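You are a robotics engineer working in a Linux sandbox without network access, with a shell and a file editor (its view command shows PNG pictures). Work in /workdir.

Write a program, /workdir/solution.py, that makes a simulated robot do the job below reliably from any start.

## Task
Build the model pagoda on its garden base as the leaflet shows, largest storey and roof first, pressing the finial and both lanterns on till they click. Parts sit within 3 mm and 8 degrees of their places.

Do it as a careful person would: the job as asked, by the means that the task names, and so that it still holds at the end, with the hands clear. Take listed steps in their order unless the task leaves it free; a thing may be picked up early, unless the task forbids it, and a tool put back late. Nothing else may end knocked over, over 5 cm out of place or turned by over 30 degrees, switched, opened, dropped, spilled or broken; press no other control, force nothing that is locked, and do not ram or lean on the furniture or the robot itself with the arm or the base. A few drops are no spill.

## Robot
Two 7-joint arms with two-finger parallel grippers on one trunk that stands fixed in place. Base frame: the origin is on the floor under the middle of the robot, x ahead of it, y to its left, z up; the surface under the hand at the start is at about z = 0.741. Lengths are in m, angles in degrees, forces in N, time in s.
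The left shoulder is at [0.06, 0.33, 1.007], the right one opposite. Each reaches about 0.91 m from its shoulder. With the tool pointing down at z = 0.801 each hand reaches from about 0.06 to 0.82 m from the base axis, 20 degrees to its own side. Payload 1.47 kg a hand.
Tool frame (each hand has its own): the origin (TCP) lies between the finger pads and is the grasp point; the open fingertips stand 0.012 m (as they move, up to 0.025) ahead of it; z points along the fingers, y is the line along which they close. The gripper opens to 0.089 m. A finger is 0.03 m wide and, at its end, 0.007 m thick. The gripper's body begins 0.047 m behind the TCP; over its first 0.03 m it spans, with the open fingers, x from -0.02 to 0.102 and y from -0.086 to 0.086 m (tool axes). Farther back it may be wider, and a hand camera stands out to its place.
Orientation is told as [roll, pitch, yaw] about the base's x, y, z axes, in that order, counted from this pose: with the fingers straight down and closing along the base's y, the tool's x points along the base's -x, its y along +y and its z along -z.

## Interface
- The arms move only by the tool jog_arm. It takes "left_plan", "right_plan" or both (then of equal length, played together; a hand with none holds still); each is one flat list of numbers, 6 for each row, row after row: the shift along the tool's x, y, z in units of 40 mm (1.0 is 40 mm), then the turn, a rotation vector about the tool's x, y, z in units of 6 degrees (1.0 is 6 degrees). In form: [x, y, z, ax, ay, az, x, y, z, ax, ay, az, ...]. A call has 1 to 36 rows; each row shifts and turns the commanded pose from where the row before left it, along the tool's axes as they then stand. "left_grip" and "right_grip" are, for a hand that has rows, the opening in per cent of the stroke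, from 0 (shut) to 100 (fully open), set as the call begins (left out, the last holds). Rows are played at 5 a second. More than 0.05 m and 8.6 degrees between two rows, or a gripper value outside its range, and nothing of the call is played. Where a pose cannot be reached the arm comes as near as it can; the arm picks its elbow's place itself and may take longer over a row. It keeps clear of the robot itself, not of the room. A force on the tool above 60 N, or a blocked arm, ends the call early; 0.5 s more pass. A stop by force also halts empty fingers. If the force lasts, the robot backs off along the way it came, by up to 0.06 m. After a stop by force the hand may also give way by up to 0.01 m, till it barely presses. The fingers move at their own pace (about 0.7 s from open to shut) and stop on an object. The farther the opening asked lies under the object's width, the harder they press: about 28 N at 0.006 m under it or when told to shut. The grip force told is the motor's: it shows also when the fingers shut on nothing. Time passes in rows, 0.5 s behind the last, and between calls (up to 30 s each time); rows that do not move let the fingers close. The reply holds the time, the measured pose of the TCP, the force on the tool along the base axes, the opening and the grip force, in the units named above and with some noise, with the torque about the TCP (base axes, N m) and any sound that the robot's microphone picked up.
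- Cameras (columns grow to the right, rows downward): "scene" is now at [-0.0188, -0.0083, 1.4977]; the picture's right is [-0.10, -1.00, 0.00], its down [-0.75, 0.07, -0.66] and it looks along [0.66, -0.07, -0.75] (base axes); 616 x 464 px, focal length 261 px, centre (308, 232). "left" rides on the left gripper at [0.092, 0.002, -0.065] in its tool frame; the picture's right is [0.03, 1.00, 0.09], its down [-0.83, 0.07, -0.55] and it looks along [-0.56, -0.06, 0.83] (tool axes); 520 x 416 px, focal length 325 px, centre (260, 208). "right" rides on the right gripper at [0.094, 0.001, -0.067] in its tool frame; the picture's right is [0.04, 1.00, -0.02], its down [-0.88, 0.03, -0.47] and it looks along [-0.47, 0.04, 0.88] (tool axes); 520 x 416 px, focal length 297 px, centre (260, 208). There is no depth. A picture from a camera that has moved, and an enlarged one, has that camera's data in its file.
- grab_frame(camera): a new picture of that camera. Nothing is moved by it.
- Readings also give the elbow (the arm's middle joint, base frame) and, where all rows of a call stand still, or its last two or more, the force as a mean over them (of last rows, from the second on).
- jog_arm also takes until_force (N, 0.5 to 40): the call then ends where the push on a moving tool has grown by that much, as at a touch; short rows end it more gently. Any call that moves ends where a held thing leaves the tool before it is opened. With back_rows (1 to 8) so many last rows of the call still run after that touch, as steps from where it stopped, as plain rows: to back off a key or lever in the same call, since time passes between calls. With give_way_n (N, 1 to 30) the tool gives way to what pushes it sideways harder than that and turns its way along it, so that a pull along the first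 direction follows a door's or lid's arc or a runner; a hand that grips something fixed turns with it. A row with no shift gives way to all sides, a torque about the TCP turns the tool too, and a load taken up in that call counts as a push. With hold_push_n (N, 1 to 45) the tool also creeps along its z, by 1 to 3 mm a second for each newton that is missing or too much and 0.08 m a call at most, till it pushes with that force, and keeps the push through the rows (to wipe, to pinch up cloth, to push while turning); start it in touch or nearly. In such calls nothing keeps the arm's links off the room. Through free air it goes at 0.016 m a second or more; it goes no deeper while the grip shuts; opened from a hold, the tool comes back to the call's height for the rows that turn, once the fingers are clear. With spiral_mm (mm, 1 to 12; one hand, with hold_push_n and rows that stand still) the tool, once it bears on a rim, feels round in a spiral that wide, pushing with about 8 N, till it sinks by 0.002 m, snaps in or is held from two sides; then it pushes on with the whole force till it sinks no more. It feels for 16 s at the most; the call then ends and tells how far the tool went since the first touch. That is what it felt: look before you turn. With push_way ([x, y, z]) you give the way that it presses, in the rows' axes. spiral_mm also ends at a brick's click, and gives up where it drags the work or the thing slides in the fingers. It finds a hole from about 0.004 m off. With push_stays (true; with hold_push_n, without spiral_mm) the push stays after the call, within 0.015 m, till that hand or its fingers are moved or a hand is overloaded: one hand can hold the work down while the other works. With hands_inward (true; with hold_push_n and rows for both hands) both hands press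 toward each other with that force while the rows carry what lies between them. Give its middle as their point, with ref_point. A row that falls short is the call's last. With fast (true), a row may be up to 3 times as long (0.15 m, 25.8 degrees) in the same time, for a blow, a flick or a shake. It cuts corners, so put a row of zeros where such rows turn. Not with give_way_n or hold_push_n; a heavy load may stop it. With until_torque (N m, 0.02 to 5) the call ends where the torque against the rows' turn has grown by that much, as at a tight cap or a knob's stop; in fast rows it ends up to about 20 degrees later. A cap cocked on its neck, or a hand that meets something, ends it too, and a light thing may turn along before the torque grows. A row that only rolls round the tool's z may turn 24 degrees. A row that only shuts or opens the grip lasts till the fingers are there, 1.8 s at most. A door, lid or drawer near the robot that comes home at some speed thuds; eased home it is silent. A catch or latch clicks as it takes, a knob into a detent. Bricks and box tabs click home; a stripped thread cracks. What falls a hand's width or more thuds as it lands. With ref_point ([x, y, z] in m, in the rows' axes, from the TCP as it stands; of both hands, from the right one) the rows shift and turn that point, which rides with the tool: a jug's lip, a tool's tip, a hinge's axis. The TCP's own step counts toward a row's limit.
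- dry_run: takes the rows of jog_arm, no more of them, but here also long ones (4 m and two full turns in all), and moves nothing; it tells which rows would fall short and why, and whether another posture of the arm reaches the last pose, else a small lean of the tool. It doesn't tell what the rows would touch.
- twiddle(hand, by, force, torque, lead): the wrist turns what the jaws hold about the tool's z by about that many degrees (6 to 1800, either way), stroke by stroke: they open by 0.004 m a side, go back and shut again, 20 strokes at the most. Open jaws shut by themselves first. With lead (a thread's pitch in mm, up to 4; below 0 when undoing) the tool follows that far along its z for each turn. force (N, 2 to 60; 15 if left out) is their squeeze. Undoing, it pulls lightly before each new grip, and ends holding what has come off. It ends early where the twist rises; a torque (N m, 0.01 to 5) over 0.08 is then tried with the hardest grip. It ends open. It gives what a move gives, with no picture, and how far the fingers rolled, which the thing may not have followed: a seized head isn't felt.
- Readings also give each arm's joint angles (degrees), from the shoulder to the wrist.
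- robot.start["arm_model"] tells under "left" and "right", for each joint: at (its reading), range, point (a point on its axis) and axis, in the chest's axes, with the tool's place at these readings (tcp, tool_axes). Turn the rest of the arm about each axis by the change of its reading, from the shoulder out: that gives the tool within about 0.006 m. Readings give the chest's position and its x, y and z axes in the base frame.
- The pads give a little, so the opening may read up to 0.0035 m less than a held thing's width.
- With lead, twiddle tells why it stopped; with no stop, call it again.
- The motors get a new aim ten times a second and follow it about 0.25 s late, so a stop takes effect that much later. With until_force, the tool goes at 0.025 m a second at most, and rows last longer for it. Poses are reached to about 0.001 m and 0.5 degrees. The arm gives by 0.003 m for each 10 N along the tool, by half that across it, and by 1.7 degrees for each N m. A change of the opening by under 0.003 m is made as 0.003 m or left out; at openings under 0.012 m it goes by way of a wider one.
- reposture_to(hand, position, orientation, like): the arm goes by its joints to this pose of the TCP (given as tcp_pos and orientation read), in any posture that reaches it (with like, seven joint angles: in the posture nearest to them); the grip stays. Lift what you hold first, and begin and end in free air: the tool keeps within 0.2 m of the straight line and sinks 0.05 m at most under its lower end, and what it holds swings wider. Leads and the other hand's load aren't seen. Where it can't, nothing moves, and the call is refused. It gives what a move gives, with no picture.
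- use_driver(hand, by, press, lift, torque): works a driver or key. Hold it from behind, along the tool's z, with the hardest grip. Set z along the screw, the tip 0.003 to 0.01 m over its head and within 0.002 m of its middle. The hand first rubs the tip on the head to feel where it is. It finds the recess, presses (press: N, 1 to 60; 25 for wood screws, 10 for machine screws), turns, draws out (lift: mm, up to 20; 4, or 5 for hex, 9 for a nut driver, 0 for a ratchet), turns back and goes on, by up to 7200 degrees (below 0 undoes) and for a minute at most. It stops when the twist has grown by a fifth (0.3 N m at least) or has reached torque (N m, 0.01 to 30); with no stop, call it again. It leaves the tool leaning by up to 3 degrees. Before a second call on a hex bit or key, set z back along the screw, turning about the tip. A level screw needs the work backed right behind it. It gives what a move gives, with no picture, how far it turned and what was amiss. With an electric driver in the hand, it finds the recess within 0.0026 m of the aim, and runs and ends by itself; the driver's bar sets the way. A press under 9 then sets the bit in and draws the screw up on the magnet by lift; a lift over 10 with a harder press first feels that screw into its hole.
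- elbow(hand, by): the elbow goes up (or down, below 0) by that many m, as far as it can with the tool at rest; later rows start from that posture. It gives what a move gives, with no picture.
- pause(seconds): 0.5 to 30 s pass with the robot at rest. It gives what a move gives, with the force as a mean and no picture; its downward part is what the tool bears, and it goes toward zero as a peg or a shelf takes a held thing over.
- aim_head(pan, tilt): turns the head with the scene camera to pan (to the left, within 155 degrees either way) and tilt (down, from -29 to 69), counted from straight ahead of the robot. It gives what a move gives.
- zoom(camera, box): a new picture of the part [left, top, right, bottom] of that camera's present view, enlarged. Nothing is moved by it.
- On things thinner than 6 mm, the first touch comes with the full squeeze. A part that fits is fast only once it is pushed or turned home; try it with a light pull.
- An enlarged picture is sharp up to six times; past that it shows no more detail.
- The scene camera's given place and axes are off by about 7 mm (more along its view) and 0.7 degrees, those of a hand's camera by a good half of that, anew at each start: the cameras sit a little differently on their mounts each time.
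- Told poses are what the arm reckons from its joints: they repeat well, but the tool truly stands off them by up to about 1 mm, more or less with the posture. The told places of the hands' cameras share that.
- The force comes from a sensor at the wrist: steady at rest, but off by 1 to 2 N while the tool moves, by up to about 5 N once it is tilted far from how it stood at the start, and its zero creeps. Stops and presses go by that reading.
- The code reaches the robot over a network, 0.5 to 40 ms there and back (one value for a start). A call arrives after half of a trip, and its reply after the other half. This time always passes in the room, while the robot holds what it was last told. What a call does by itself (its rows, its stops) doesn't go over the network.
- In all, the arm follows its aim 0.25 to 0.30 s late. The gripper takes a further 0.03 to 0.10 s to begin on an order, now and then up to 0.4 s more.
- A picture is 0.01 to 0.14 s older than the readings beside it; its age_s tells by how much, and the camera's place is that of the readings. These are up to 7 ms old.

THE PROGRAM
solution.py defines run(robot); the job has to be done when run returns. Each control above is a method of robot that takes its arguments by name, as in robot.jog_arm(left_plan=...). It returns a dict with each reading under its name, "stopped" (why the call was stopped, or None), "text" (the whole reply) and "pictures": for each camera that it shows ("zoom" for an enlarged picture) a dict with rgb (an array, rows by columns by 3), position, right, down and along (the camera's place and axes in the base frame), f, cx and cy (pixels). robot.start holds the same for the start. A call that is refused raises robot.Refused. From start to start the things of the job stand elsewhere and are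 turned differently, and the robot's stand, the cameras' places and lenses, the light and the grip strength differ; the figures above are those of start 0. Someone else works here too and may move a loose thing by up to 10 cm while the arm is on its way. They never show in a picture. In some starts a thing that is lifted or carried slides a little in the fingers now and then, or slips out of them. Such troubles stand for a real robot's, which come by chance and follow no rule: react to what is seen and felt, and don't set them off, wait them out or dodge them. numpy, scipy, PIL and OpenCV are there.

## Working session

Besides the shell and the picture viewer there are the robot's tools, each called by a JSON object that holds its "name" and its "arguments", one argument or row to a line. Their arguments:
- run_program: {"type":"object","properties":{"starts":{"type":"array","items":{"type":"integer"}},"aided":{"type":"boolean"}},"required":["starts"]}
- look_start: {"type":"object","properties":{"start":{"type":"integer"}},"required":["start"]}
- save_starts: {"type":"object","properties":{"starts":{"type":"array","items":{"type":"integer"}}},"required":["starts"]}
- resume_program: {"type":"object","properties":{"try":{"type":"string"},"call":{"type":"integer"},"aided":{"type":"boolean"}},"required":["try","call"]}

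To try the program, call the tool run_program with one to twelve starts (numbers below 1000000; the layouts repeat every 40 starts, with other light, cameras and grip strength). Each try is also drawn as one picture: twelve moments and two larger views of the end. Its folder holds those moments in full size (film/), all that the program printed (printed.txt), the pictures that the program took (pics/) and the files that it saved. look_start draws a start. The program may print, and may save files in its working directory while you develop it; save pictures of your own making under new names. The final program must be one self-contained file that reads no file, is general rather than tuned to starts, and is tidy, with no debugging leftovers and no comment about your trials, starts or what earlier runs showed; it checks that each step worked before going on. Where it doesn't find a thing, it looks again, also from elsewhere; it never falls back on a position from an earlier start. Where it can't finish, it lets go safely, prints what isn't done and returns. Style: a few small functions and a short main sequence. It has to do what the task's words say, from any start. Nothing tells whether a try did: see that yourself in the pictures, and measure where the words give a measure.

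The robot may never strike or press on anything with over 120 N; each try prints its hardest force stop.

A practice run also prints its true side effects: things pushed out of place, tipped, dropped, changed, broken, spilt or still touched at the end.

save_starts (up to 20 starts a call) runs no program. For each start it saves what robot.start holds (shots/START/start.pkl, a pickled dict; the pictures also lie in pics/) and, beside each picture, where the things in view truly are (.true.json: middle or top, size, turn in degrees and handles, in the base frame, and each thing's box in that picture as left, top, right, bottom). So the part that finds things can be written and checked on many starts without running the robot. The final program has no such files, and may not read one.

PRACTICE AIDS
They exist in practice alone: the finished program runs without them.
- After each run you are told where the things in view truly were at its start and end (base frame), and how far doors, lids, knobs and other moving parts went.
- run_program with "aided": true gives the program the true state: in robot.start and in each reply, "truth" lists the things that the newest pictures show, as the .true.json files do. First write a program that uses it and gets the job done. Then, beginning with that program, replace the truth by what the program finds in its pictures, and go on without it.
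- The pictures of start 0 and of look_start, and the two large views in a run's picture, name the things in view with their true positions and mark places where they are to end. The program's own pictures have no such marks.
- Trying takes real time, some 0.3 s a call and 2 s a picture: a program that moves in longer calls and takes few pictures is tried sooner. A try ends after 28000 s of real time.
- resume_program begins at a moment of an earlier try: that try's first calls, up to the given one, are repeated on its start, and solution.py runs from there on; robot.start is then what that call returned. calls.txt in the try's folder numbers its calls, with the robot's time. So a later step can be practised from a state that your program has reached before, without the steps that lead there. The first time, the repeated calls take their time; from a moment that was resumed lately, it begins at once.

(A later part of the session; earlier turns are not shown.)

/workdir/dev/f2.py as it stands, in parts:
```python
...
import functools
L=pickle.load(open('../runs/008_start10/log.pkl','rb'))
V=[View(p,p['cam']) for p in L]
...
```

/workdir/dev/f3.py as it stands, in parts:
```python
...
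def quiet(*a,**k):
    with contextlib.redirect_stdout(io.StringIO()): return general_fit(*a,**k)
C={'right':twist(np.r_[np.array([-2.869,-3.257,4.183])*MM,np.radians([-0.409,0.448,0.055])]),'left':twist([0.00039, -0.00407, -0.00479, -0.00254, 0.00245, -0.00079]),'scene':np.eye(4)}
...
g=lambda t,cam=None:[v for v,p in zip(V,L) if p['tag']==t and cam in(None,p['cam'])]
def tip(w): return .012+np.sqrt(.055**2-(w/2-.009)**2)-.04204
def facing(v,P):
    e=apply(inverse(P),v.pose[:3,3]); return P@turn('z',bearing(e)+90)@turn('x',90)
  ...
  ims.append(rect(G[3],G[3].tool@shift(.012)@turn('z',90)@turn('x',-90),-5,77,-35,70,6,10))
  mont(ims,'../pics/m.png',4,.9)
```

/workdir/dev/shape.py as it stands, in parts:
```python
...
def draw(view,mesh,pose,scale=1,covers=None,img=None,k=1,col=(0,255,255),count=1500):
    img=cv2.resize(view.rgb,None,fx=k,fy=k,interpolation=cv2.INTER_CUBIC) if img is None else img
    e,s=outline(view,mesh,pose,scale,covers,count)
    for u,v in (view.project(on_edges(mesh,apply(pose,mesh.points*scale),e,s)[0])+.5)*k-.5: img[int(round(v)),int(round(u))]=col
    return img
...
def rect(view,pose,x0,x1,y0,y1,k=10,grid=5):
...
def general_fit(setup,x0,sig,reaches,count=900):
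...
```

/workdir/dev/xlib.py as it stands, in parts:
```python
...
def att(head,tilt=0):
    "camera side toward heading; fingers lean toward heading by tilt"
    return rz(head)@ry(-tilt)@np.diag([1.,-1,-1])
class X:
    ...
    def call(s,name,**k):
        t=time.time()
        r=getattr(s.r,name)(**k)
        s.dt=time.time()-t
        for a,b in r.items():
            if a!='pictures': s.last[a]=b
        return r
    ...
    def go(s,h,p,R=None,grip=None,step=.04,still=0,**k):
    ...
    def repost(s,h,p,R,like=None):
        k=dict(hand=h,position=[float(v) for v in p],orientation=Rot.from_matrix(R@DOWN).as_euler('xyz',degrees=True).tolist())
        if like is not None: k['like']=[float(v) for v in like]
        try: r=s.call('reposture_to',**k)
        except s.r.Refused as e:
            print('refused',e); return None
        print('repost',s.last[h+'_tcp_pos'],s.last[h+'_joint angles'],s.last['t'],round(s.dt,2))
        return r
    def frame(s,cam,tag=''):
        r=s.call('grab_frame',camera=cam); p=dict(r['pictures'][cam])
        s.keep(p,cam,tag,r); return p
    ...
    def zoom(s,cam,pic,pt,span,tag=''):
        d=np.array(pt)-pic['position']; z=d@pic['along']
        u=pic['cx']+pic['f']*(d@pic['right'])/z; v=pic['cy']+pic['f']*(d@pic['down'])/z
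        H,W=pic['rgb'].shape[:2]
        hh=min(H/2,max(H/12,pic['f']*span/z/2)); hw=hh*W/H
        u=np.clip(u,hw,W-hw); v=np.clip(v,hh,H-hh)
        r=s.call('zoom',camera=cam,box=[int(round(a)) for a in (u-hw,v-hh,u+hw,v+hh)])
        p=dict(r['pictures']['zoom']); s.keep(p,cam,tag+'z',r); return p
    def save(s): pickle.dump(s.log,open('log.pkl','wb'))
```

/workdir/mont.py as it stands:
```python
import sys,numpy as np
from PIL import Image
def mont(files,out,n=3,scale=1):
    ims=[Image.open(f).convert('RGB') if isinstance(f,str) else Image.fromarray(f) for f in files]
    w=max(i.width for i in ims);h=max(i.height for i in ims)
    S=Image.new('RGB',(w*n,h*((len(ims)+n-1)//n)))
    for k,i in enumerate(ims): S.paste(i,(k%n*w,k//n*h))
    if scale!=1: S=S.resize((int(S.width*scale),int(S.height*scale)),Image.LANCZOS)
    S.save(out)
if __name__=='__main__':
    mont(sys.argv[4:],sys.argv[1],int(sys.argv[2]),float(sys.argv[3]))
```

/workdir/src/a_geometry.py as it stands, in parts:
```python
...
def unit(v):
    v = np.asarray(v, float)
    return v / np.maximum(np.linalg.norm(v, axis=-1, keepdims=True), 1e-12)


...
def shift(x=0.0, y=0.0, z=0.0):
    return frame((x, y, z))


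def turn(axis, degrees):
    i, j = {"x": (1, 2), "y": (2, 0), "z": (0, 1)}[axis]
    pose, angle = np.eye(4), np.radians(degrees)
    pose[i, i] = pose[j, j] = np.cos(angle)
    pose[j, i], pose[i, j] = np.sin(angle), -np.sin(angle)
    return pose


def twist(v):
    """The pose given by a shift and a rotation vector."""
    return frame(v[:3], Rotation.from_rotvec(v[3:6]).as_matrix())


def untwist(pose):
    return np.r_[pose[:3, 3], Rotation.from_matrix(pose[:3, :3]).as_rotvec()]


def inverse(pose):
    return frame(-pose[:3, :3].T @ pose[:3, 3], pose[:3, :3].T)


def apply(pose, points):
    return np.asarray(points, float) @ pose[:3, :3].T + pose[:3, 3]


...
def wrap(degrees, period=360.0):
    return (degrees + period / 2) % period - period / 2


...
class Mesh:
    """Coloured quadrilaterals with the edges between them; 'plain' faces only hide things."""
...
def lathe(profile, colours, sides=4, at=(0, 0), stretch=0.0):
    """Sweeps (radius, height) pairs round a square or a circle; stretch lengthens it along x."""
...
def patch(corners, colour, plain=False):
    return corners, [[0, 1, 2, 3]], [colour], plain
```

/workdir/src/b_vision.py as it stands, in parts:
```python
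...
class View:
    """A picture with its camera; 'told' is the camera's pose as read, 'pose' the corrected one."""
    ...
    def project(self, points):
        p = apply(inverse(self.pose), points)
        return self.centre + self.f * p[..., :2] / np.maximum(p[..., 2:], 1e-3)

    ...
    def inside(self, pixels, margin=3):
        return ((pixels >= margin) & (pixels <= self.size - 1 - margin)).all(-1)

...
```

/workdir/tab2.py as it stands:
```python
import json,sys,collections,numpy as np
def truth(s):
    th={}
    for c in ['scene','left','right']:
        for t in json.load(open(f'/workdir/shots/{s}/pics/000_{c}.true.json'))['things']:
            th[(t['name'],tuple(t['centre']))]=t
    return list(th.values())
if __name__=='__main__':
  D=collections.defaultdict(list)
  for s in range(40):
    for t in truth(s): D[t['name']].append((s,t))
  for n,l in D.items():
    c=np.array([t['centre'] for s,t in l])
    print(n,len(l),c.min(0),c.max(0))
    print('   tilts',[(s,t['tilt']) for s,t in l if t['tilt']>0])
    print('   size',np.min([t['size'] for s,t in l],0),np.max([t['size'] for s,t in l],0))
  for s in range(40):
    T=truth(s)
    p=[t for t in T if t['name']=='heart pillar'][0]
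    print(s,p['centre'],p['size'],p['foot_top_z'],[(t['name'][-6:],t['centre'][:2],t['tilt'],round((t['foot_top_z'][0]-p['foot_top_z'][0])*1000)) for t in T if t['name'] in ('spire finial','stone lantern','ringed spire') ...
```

View /workdir/pics/m.png

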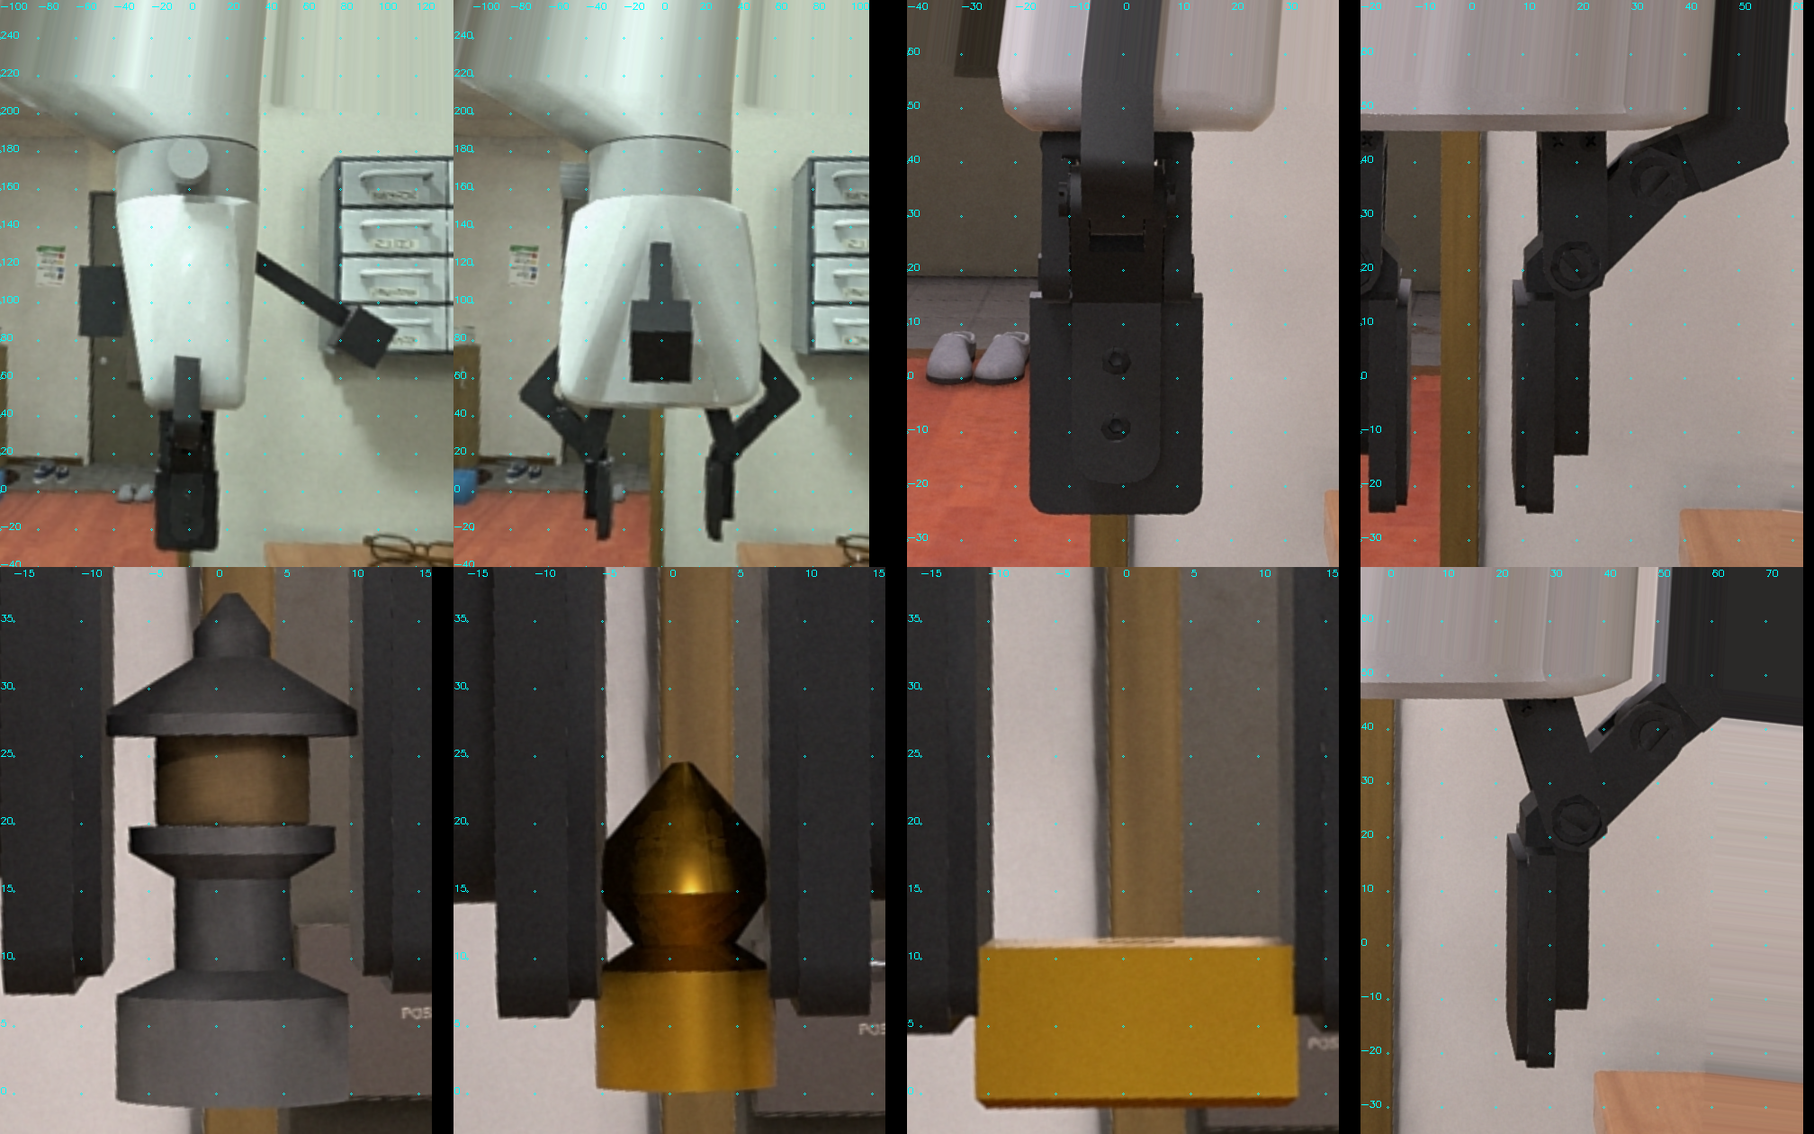

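```bash
cd /workdir/src; cat > c_kinematics.py <<'E'
# ---------------------------------------------------------------- arm kinematics

def attitude(heading, tilt=0.0):
    """Tool axes with the camera's side toward the heading and the fingers leaning that way from straight down."""
    return turn("z", heading) @ turn("y", -tilt) @ turn("x", 180)


class Kinematics:
    """Forward and inverse kinematics of one arm, for many postures at a time (degrees)."""

    def __init__(self, model, chest):
        self.axes = unit(np.array(model["axis"]) @ chest[:3, :3].T)
        self.points = apply(chest, model["point"])
        self.tool = chest @ frame(model["tcp"], Rotation.from_matrix(np.array(model["tool_axes"]).T).as_matrix())
        self.points, self.axes, self.tool = (v[0] for v in self.chain(-np.array([model["at"]])))
        self.sense = np.sign(self.axes[0, 2])
        self.low = np.maximum(np.array(model["range"])[:, 0] + 6, [-110, -70, -75, 38, -100, -75, -180])
        self.high = np.minimum(np.array(model["range"])[:, 1] - 6, [110, 110, 75, 168, 100, 125, 180])

    def chain(self, joints):
        """Places and axes of the joints, and the tool's pose."""
        pose, points, axes = np.tile(np.eye(4), (len(joints), 1, 1)), [], []
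        for axis, point, angles in zip(self.axes, self.points, np.radians(joints).T):
            points.append(pose[:, :3, :3] @ point + pose[:, :3, 3])
            axes.append(pose[:, :3, :3] @ axis)
            step = np.tile(np.eye(4), (len(joints), 1, 1))
            step[:, :3, :3] = Rotation.from_rotvec(angles[:, None] * axis).as_matrix()
            step[:, :3, 3] = point - step[:, :3, :3] @ point
            pose = pose @ step
        return np.stack(points, 1), np.stack(axes, 1), pose @ self.tool

    def easy_posture(self, poses):
        """A posture with the elbow up and the wrist untwisted that roughly suits each pose."""
        reach = poses[:, :3, 3] - 0.25 * poses[:, :3, 2] - self.points[0]
        outward = np.degrees(np.arctan2(reach[:, 1], reach[:, 0]))
        heading = np.degrees(np.arctan2(poses[:, 0, 1], -poses[:, 1, 1]))
        lean = np.degrees(np.arctan2((poses[:, :2, 2] * unit(reach[:, :2])).sum(1), -poses[:, 2, 2]))
        joints = np.tile([0.0, 25, 0, 90, 0, 65, 0], (len(poses), 1))
        joints[:, 0], joints[:, 6] = self.sense * outward, self.sense * wrap(outward - heading)
        joints[:, 5] -= lean
        return joints

    def solve(self, poses, seeds=None):
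        """Postures that reach the poses, and whether each does."""
        poses = np.array(poses)
        wished = self.easy_posture(poses) if seeds is None else np.array(np.broadcast_to(seeds, (len(poses), 7)))
        joints, stiffness = np.clip(wished, self.low, self.high), np.array([0.5, 0, 1, 0, 0.6, 0, 0])
        for pull in [3e-3] * 10 + [3e-4] * 6 + [0] * 8:
            points, axes, tool = self.chain(joints)
            turns = Rotation.from_matrix(poses[:, :3, :3] @ tool[:, :3, :3].transpose(0, 2, 1)).as_rotvec()
            miss = np.c_[poses[:, :3, 3] - tool[:, :3, 3], 0.3 * turns]
            jacobian = np.concatenate([np.cross(axes, tool[:, None, :3, 3] - points), 0.3 * axes], 2)
            normal = jacobian @ jacobian.transpose(0, 2, 1) + np.diag(pull * stiffness + pull / 3 + 2e-5)
            drive = jacobian @ miss[..., None] + (pull * stiffness * np.radians(wished - joints))[..., None]
            step = np.degrees(np.linalg.solve(normal, drive)[..., 0])
            joints = np.clip(joints + step / np.maximum(1, np.abs(step).max(1, keepdims=True) / 25),
                             self.low, self.high)
        return joints, np.linalg.norm(miss, axis=1) < 0.5 * MM
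E
cd ../dev; cat > e4.py <<'E'
def run(robot):
    x=X(robot)
    chest=frame(robot.start['chest position'],np.array(robot.start['chest axes']).T)
    K={h:Kinematics(robot.start['arm_model'][h],chest) for h in HANDS}
    def rp(h,T):
        t=time.time(); q,ok=K[h].solve([T]); print('ik',q[0].round(0),ok,round(time.time()-t,3))
        if ok[0]:
            r=x.repost(h,T[:3,3],T[:3,:3],like=q[0])
            print('   err',(untwist(inverse(T)@frame(*x.pose(h)))*[1e3,1e3,1e3,57,57,57]).round(1),'fk',(untwist(inverse(K[h].chain([x.last[h+'_joint angles']])[2][0])@frame(*x.pose(h)))*[1e3,1e3,1e3,57,57,57]).round(1))
            return r
    rp('left',shift(.36,.4,1.1)@attitude(0)); rp('right',shift(.36,-.4,1.1)@attitude(0))
    parts=[('spire',[.531,-.19,.769],.05),('rod',[.743,-.41,.995],.08),('stair',[.671,-.402,.764],.045),('lant',[.738,-.265,.776],.05),('finial',[.654,-.369,.769],.04),('block',[.684,-.208,.763],.04),('st4',[.583,-.299,.773],.06)]
    for T in (shift(.62,-.4,.93)@attitude(0,90),shift(.72,-.33,1.05)@attitude(100,0),shift(.62,-.33,.88)@attitude(80,0),shift(.6,-.36,.86)@attitude(-100,0),shift(.45,-.2,.79)@attitude(15,30)):
        rp('right',T); p=x.frame('right','wide')
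        for n,c,s in parts:
            if View(p,'right').inside(View(p,'right').project(c),20): x.zoom('right',p,c,s,n)
    x.save()
    rp('right',shift(.45,-.2,.9)@attitude(15,30))
    rp('right',shift(.6,-.14,.83)@attitude(50,0))
    rp('right',shift(.61,-.026,.81)@attitude(0,0))
    print('fine')
    T=np.array([.62,-.07,.9]);R=att(30)
    rp('right',frame(T,R))
    def pr(t): print(t,np.round(R.T@(x.pose('right')[0]-T)*1000,1),x.last['right_orientation'],x.last['right_joint angles'])
    for i in range(2):
        x.call('jog_arm',right_plan=[0]*6); pr('zero')
    for i in range(6): x.go('right',T,R)
    for i in range(10):
        x.call('jog_arm',right_plan=[0,0,.05,0,0,0]); T[2]-=.002; pr('down')
    for i in range(16):
        x.call('jog_arm',right_plan=[.0075*(1 if i<8 else -1),0,0,0,0,0]); pr('side')
    for i in range(10):
        x.call('jog_arm',right_plan=[0,.0075*(1 if i<5 else -1),0,0,0,0]); pr('sidey')
    for i in range(3):
        x.call('jog_arm',right_plan=[0,0,-1,0,0,0]); x.call('jog_arm',right_plan=[0,0,.25,0,0,0]*4); pr('updown')
    print(' '*1600)
E
cat xlib.py ../src/{a_,b_,c_}*.py e4.py > ../solution.py
```

```text
(no output)
```

{"name": "run_program", "arguments": {
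  "starts": [10],
  "aided": true
}}

```text
start 10: the program ran to its end; ended at 66 s after 74 calls; force stops 0; side effects: none; picture: runs/009_start10/film.png
truly, at the start (base frame, m): pagoda storey middle [0.576, -0.215, 0.776], turned 110.0 degrees; pagoda roof middle [0.695, 0.243, 0.767], turned -173.0 degrees; pagoda storey middle [0.607, -0.401, 0.773], turned 22.0 degrees; pagoda roof middle [0.697, 0.114, 0.767], turned -89.0 degrees; pagoda storey middle [0.597, -0.141, 0.773], turned -40.0 degrees; pagoda roof middle [0.575, 0.263, 0.767], turned -96.0 degrees; pagoda storey middle [0.583, -0.299, 0.773], turned 17.0 degrees; pagoda roof middle [0.579, 0.151, 0.767], turned 156.0 degrees; pagoda storey middle [0.649, -0.159, 0.773], turned -100.0 degrees; pagoda roof middle [0.735, 0.355, 0.767], turned -99.0 degrees; heart pillar middle [0.743, -0.41, 0.889], turned 60.0 degrees; spire block middle [0.684, -0.208, 0.763], turned -168.0 degrees; ringed spire middle [0.531, -0.19, 0.769], turned -77.0 degrees; stone stair middle [0.671, -0.402, 0.764], turned -172.0 degrees; stone lantern middle [0.738, -0.265, 0.776], turned -146.0 degrees; stone lantern middle [0.714, -0.374, 0.766], turned -103.0 degrees
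truly, at the end (base frame, m): pagoda storey middle [0.576, -0.215, 0.776], turned 110.0 degrees; pagoda roof middle [0.695, 0.243, 0.767], turned -173.0 degrees; pagoda storey middle [0.607, -0.401, 0.773], turned 22.0 degrees; pagoda roof middle [0.697, 0.114, 0.767], turned -89.0 degrees; pagoda storey middle [0.597, -0.141, 0.773], turned -40.0 degrees; pagoda roof middle [0.575, 0.263, 0.767], turned -96.0 degrees; pagoda storey middle [0.583, -0.299, 0.773], turned 17.0 degrees; pagoda roof middle [0.579, 0.151, 0.767], turned 156.0 degrees; pagoda storey middle [0.649, -0.159, 0.773], turned -100.0 degrees; pagoda roof middle [0.735, 0.355, 0.767], turned -99.0 degrees; heart pillar middle [0.743, -0.41, 0.889], turned 60.0 degrees; spire block middle [0.684, -0.208, 0.763], turned -168.0 degrees; ringed spire middle [0.531, -0.19, 0.769], turned -77.0 degrees; stone stair middle [0.671, -0.402, 0.764], turned -172.0 degrees; stone lantern middle [0.738, -0.265, 0.776], turned -146.0 degrees; stone lantern middle [0.714, -0.374, 0.766], turned -103.0 degrees
0.0, -150.0] [23.9, 33.1, 1.1, 85.8, -0.6, 61.1, -4.8]
sidey [-0.2  0.4  1. ] [-0.1, 0.0, -150.0] [23.9, 33.1, 1.1, 85.8, -0.6, 61.1, -4.8]
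sidey [0.7 1.2 1. ] [-0.1, 0.0, -150.0] [23.9, 33.3, 1.1, 85.5, -0.6, 61.2, -4.8]
sidey [0.7 1.2 1. ] [-0.1, 0.0, -150.0] [23.9, 33.3, 1.1, 85.5, -0.6, 61.2, -4.8]
sidey [0.7 1.2 1. ] [-0.1, 0.0, -150.0] [23.9, 33.3, 1.1, 85.5, -0.6, 61.2, -4.8]
sidey [-0.1  0.6  1. ] [-0.1, 0.0, -150.0] [23.9, 33.1, 1.1, 85.8, -0.6, 61.1, -4.8]
sidey [ 0.1 -0.6  1.2] [-0.1, 0.0, -150.0] [24.0, 33.2, 1.2, 85.7, -0.6, 61.1, -4.7]
sidey [ 0.1 -0.5  1.3] [-0.1, 0.0, -150.0] [24.0, 33.2, 1.2, 85.7, -0.6, 61.1, -4.7]
updown [-0.1 -0.5  1.2] [-0.1, 0.0, -150.0] [23.9, 33.2, 1.4, 85.8, -0.7, 61.1, -4.6]
updown [ 0.1 -0.1  1.4] [-0.1, 0.0, -150.0] [23.7, 33.2, 1.6, 85.8, -0.9, 61.0, -4.5]
updown [ 0.1 -0.8  0.4] [-0.1, 0.0, -150.0] [23.6, 33.2, 1.8, 85.7, -1.0, 61.2, -4.4]
```

```bash
cd /workdir; d=$(ls -d runs/*|tail -1); cut -c1-200 $d/printed.txt | sed 's/ *$//; s/F \[.*//; s/, / /g'
```

```text
ik [-13. -32.   0. 125.   0.  88. -13.] [ True] 0.006
repost [0.3599 0.4002 1.1002] [-12.1 -32.5 -0.9 124.6 -0.3 87.9 -12.9] 3.4 2.28
   err [-0.1 -0.2 -0.2 -0.2 -0.   0.1] fk [ 0.3  0.3  0.3 -0.  -0.   0.1]
ik [-13. -33.   0. 125.  -0.  88. -13.] [ True] 0.006
repost [0.3597 -0.3993 1.0995] [-12.7 -32.5 -0.2 124.7 -0.2 87.9 -12.9] 7.1 2.36
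   err [-0.3 -0.7  0.5 -0.1 -0.1 -0. ] fk [ 0.  -0.3  0.3 -0.   0.   0. ]
ik [-19.  41.   6. 138. -14. -75.  -4.] [False] 0.006
ik [  -0.   50.    0.   38.   -0.  101. -100.] [False] 0.006
ik [  0.  22.  -0. 103.  -0.  55. -80.] [ True] 0.006
repost [0.6207 -0.3301 0.8799] [-2.2 22.1 2.4 102.7 -0.9 55.2 -79.5] 9.2 1.44
   err [ 0.   0.7  0.1  0.   0.2 -0.1] fk [ 0.2  0.3  0.4 -0.   0.  -0.1]
ik [ -3.  20.  -0. 109.  -0.  51.  97.] [ True] 0.006
repost [0.6001 -0.36 0.86] [-1.1 20.3 -2.2 109.0 1.0 50.7 96.2] 13.4 2.61
   err [-0.  -0.1  0.   0.  -0.   0. ] fk [ 0.6 -0.  -0.  -0.   0.   0. ]
ik [ 24.   7.  -1. 163.  10. -21.  -3.] [ True] 0.007
repost [0.45 -0.1998 0.7897] [30.2 7.6 -8.5 163.1 7.0 -20.6 -0.1] 16.2 1.93
   err [-0.1 -0.2  0.3 -0.   0.   0.1] fk [-0.1  0.2  0.1 -0.  -0.   0.1]
ik [ 15. -19.   3. 162.  -6.   8.   9.] [ True] 0.006
repost [0.4498 -0.1999 0.9007] [15.7 -19.5 2.6 161.8 -5.4 7.8 8.4] 17.5 0.92
   err [ 0.2 -0.1 -0.7  0.1 -0.1  0. ] fk [-0.2  0.1  0.1  0.  -0.1  0.1]
ik [ 19.  28.  -0. 102.  -0.  50. -31.] [ True] 0.006
repost [0.5994 -0.1405 0.8293] [17.7 28.4 1.9 102.1 -1.4 49.6 -29.8] 19.4 1.25
   err [-0.8 -0.1  0.7 -0.1 -0.2 -0.1] fk [ 0.1 -0.4  0.2 -0.  -0.  -0. ]
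ik [29. 40. -0. 86. -0. 54. 29.] [ True] 0.006
repost [0.6102 -0.0261 0.8095] [29.0 40.7 -0.1 85.2 0.0 54.4 29.1] 21.3 1.35
   err [ 0.2  0.1  0.5 -0.2 -0.3  0.2] fk [ 0.1 -0.2  0.2  0.  -0.1  0. ]
fine
ik [25. 32. -0. 84. -0. 64. -5.] [ True] 0.008
repost [0.6197 -0.0695 0.9001] [24.1 31.9 1.1 84.2 -0.5 63.9 -4.8] 22.7 0.99
   err [-0.  -0.6 -0.1  0.1  0.1 -0. ] fk [ 0.3  0.3  0.1 -0.   0.1  0.1]
zero [ 0.2 -0.3  0.1] [-0.1 0.0 -150.1] [24.1 32.0 1.0 84.1 -0.5 63.9 -4.7]
zero [ 0.1 -0.4  0.2] [-0.1 0.0 -150.1] [24.1 32.0 1.0 84.1 -0.5 63.9 -4.7]
go right [ 0.62 -0.07  0.9 ] err [-0.1 -0.8 -0.1] 0.14 None [24.0 31.9 1.0 84.2 -0.5 63.9 -4.8] 
go right [ 0.62 -0.07  0.9 ] err [-0.2  0.9 -0.1] 0.47 None [24.3 32.2 1.0 83.7 -0.9 64.3 -4.8] 
go right [ 0.62 -0.07  0.9 ] err [ 0.1  0.1 -0.2] 0.17 None [24.2 32.1 1.0 83.9 -0.7 64.1 -4.7] 
go right [ 0.62 -0.07  0.9 ] err [ 0.7 -1.   1.1] 0.33 None [23.8 31.9 1.2 84.1 -0.3 63.9 -5.2] 
go right [ 0.62 -0.07  0.9 ] err [-0.4 -0.1  0.5] 0.44 None [24.2 31.7 1.0 84.5 -0.6 63.5 -4.4] 
go right [ 0.62 -0.07  0.9 ] err [-0.1  0.4 -2. ] 0.3 None [24.0 32.3 1.2 83.9 -0.5 64.0 -4.9] 
down [ 0.1 -0.8  1.3] [-0.1 0.0 -150.0] [24.1 32.2 1.1 84.3 -0.5 63.6 -4.7]
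down [ 0.1 -0.8  1.4] [-0.1 0.0 -150.0] [24.1 32.3 1.1 84.5 -0.5 63.3 -4.7]
down [ 0.5 -0.7  1.3] [-0.1 0.0 -150.0] [24.1 32.4 1.1 84.6 -0.6 63.0 -4.7]
down [ 0.4 -0.6  0.7] [-0.1 0.0 -150.0] [24.1 32.5 1.1 84.7 -0.6 62.8 -4.7]
down [ 0.6 -0.5  0.5] [-0.1 0.0 -150.0] [24.1 32.7 1.1 84.8 -0.6 62.5 -4.7]
down [ 0.5 -0.6  1.3] [-0.1 0.0 -150.0] [24.1 32.8 1.1 85.0 -0.6 62.2 -4.7]
down [ 0.2 -0.7  0.6] [-0.1 0.0 -150.0] [24.1 32.8 1.1 85.2 -0.6 62.0 -4.7]
down [-0.  -0.6  1. ] [-0.1 0.0 -150.0] [24.1 32.9 1.1 85.4 -0.6 61.7 -4.7]
down [-0.1 -0.5  1.1] [-0.1 0.0 -150.0] [24.1 33.1 1.1 85.6 -0.6 61.4 -4.7]
down [ 0.1 -0.8  1.2] [-0.1 0.0 -150.0] [24.1 33.2 1.1 85.8 -0.6 61.1 -4.7]
side [ 0.9 -0.2  0.9] [-0.1 0.0 -150.0] [24.0 33.3 1.1 85.4 -0.6 61.2 -4.7]
side [ 1.  -0.3  1. ] [-0.1 0.0 -150.0] [24.0 33.3 1.1 85.5 -0.6 61.2 -4.7]
side [ 1.  -0.3  1. ] [-0.1 0.0 -150.0] [24.0 33.3 1.1 85.5 -0.6 61.2 -4.7]
side [ 0.9 -0.2  1. ] [-0.1 0.0 -150.0] [24.0 33.3 1.1 85.5 -0.6 61.2 -4.7]
side [ 1.6 -0.5  1.2] [-0.1 -0.1 -150.0] [24.1 33.5 1.1 85.2 -0.6 61.4 -4.7]
side [ 1.5 -0.3  0.9] [-0.1 0.0 -150.0] [24.0 33.5 1.1 85.2 -0.6 61.3 -4.7]
side [ 2.9 -0.5  1. ] [-0.1 0.0 -150.0] [24.1 33.8 1.1 84.8 -0.6 61.5 -4.6]
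side [ 3.  -0.6  0.8] [-0.1 0.0 -150.0] [24.1 33.7 1.1 84.8 -0.6 61.5 -4.6]
side [ 2.9 -0.5  0.8] [-0.1 0.0 -150.0] [24.1 33.7 1.1 84.8 -0.6 61.5 -4.6]
side [ 2.  -0.2  0.5] [-0.1 0.0 -150.0] [24.0 33.5 1.1 85.1 -0.6 61.3 -4.7]
side [ 2.3 -0.5  0.9] [-0.1 0.0 -150.0] [24.1 33.6 1.1 85.0 -0.6 61.4 -4.7]
side [ 1.6 -0.4  0.8] [-0.1 0.0 -150.0] [24.0 33.5 1.1 85.3 -0.6 61.3 -4.7]
side [ 1.6 -0.6  1. ] [-0.1 0.0 -150.0] [24.1 33.5 1.2 85.2 -0.6 61.3 -4.7]
side [ 1.6 -0.6  1. ] [-0.1 0.0 -150.0] [24.1 33.5 1.2 85.2 -0.6 61.3 -4.7]
side [ 0.2 -0.3  1.1] [-0.1 0.0 -150.0] [24.0 33.2 1.1 85.7 -0.6 61.1 -4.7]
side [ 0.3 -0.4  1.1] [-0.1 0.0 -150.0] [24.0 33.2 1.1 85.7 -0.6 61.1 -4.7]
sidey [ 0.3 -0.4  1.1] [-0.1 0.0 -150.0] [24.0 33.2 1.1 85.7 -0.6 61.1 -4.7]
sidey [ 0.3 -0.4  1.1] [-0.1 0.0 -150.0] [24.0 33.2 1.1 85.7 -0.6 61.1 -4.7]
sidey [-0.3  0.5  1. ] [-0.1 0.0 -150.0] [23.9 33.1 1.1 85.8 -0.6 61.1 -4.8]
sidey [-0.2  0.4  1. ] [-0.1 0.0 -150.0] [23.9 33.1 1.1 85.8 -0.6 61.1 -4.8]
sidey [0.7 1.2 1. ] [-0.1 0.0 -150.0] [23.9 33.3 1.1 85.5 -0.6 61.2 -4.8]
sidey [0.7 1.2 1. ] [-0.1 0.0 -150.0] [23.9 33.3 1.1 85.5 -0.6 61.2 -4.8]
sidey [0.7 1.2 1. ] [-0.1 0.0 -150.0] [23.9 33.3 1.1 85.5 -0.6 61.2 -4.8]
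sidey [-0.1  0.6  1. ] [-0.1 0.0 -150.0] [23.9 33.1 1.1 85.8 -0.6 61.1 -4.8]
sidey [ 0.1 -0.6  1.2] [-0.1 0.0 -150.0] [24.0 33.2 1.2 85.7 -0.6 61.1 -4.7]
sidey [ 0.1 -0.5  1.3] [-0.1 0.0 -150.0] [24.0 33.2 1.2 85.7 -0.6 61.1 -4.7]
updown [-0.1 -0.5  1.2] [-0.1 0.0 -150.0] [23.9 33.2 1.4 85.8 -0.7 61.1 -4.6]
updown [ 0.1 -0.1  1.4] [-0.1 0.0 -150.0] [23.7 33.2 1.6 85.8 -0.9 61.0 -4.5]
updown [ 0.1 -0.8  0.4] [-0.1 0.0 -150.0] [23.6 33.2 1.8 85.7 -1.0 61.2 -4.4]
```

```bash
cd /workdir/dev; cat > f4.py <<'E'
from f3 import *
L9=pickle.load(open('../runs/009_start10/log.pkl','rb'))+[p for p in pickle.load(open('../runs/008_start10/log.pkl','rb')) if p['cam']=='right']
g9=lambda t:[View(p,'right',C['right']) for p in L9 if p['tag']==t+'z']
ims=[]
def run(tag,P,build,p0,sig,hand=None,show=(0,),yaw=.03,zs=1e-3):
    vs=g9(tag); build=functools.lru_cache(None)(build)
    hv=(g(hand[0]+'z')+g(hand[0]+'_ownz')) if hand else []
    hv=[v for i,v in enumerate(hv) if i!=1]
    def setup(x):
        m=build(tuple(x[4:4+len(p0)])); y=x[4+len(p0):]
        return [(v,m,P@twist([*x[:3],0,0,x[3]]),None) for v in vs]+[(v,m,v.tool@shift(0,0,tip(hand[1])+hand[2])@turn('x',180)@twist(y[6*i:6*i+6]),None) for i,v in enumerate(hv)]
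    ps=[.002,.002,zs,yaw]; hs=([.002]*3+[.02]*3)*len(hv)
    x=quiet(setup,[0]*4+p0+[0]*6*len(hv),ps+[.001]*len(p0)+hs,[14,12,10,8,6,5])
    x=general_fit(setup,x,ps+[sig]*len(p0)+([.0005]*3+[.02]*3)*len(hv),[5,4,3,3,2]); S=setup(x)
    print(tag,x[:3]*1000,x[4:4+len(p0)].round(2).tolist()); print((x[4+len(p0):].reshape(-1,6)*[1e3,1e3,1e3,57,57,57])[-1:])
    ims.extend(draw(*S[i][:3],count=700) for i in show); return S
lp=[(2.8,0),(8.5,0),(8.5,7.9),(4.3,9.8),(4.3,16.6),(7.6,18.5),(7.6,20.4),(5.6,20.4),(5.6,27.1),(9.3,27.1),(9.3,28.5),(2.6,33),(2.9,34.7),(.6,37.6)]
run('lant',shift(.738,-.265,.7575),lambda p:Mesh(lathe([(0,5),(p[0],5)]+list(zip(p[::2],p[1::2]))+[(0,p[-1])],'s',24)),list(np.ravel(lp)),.3,('lantern',.02,.008),(-1,),1e-4)
fp=[(2.4,0),(6.6,0),(6.4,8.6),(3.5,10.5),(5.9,14.4),(6.15,16.3),(5.7,18.3),(3.3,21.3),(.7,24)]
run('finial',shift(.654,-.369,.7575),lambda p:Mesh(lathe([(0,7),(p[0],7)]+list(zip(p[::2],p[1::2]))+[(0,p[-1])],'s',24)),list(np.ravel(fp)),.3,('finial',.013,.006),(-1,),1e-4)
run('block',shift(.684,-.208,.7575)@turn('z',12),lambda p:Mesh(lathe([(p[2],p[5]),(p[3],0),(p[0]-p[4],0),(p[0],p[4]),(p[0],p[1]),(p[2],p[1]),(p[2],p[5])],'s')),[11.6,11.5,2.7,4.2,.9,1.5],.5,('block',.023,.005),())
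def stair(p):
    w,d,x1,x2,z1,z2,z3=p
    prof=[(d,0),(-d,0),(-d,z1),(x1,z1),(x1,z2),(x2,z2),(x2,z3),(d,z3)]
    pts=[(x,y,z) for x,z in prof for y in(-w,w)]
    return Mesh((pts,[[2*i+1,2*i,(2*i+2)%16,(2*i+3)%16] for i in range(8)],['s']*8,False),*[patch([(a,y,0),(b,y,0),(b,y,z),(a,y,z)][::1 if y<0 else -1],'s',True) for y in(-w,w) for a,b,z in((-d,x1,z1),(x1,x2,z2),(x2,d,z3))])
run('stair',shift(.671,-.402,.7575)@turn('z',-82),stair,[14.4,10.5,-3.5,3.5,5.5,9.3,13.3],1.,('stair',.029,.004),(0,1,-1))
S=run('spire',shift(.531,-.19,.7505),lambda p:Mesh(lathe([(2.6,0),(p[0],0),(p[0],p[1]),(p[2],p[3]),(p[4],p[5]),(p[6],p[7]),(p[8],p[7]),(p[8],0)],'s',24)),[8.5,2,7,5,6,35,5,38,2.7],1,None,(1,),1e-4)
for i in (0,1): ims.append(rect(S[i][0],facing(S[i][0],S[i][2]),-16,16,-8,46,7.7))
mont(ims,'../pics/m.png',4,.8)
E
time python3 f4.py 2>&1 | grep -v -i -E "warn|methods|ret ="
cat > env.py <<'E'
from shape import *
from tab2 import truth
ims=[]
for s in range(0,40):
    v=View(pickle.load(open(f'../shots/{s}/start.pkl','rb'))['pictures']['scene'],'scene'); T=truth(s)
    z=T[0]['foot_top_z'][0]
    im=rect(v,shift(0,0,z)@turn('z',-90),-750,750,380,1050,.4,10000); ims.append(im)
mont(ims[12:33],'../pics/m2.png',3)
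E
python3 env.py
```

```text
median px [0.9, 0.57, 0.54, 1.57, 0.51, 1.27, 0.14, 0.24, 0.66, 0.23]
lant [-0.335  0.876 -0.909] [2.97, -0.07, 8.56, 0.14, 8.59, 7.93, 4.29, 9.83, 4.29, 16.54, 7.59, 18.43, 7.6, 20.44, 5.58, 20.42, 5.6, 27.09, 9.22, 27.06, 9.96, 28.56, 2.76, 32.89, 3.0, 34.66, 0.58, 37.58]
[[1.074 0.129 0.387 0.138 0.343 0.   ]]
median px [1.56, 1.57, 1.16, 0.99, 1.24, 1.09, 1.65, 0.22, 0.25, 0.24, 0.31]
finial [-0.886  0.007 -1.115] [2.76, -0.01, 6.63, 0.02, 6.48, 8.66, 3.62, 10.5, 6.0, 14.38, 6.09, 16.31, 5.69, 18.29, 3.21, 21.23, 0.69, 24.02]
[[-0.23   0.053  0.76   0.696  0.572  0.012]]
median px [0.42, 0.84, 0.79, 1.2, 0.93, 1.78, 0.23, 0.13, 0.13, 0.13]
block [-0.459  0.379 -0.749] [11.55, 11.52, 2.87, 4.02, 0.79, 1.17]
[[-0.35   0.354  0.241  0.057 -0.25  -0.143]]
median px [1.09, 0.31, 0.42, 1.57, 0.99, 1.2, 0.97, 0.18, 0.09, 0.26, 0.23]
stair [ 0.028 -1.338 -1.005] [14.42, 10.55, -4.08, 3.59, 5.32, 9.49, 13.21]
[[-0.169 -0.513  0.41   0.094  2.988 -0.533]]
median px [1.45, 1.68, 0.85, 0.54, 1.56, 0.58, 0.68]
spire [-1.075  0.495 -0.65 ] [8.6, 1.95, 7.19, 5.0, 6.33, 35.52, 5.08, 38.04, 2.67]
[]
real	0m9.717s
user	0m13.329s
sys	0m0.628s
```

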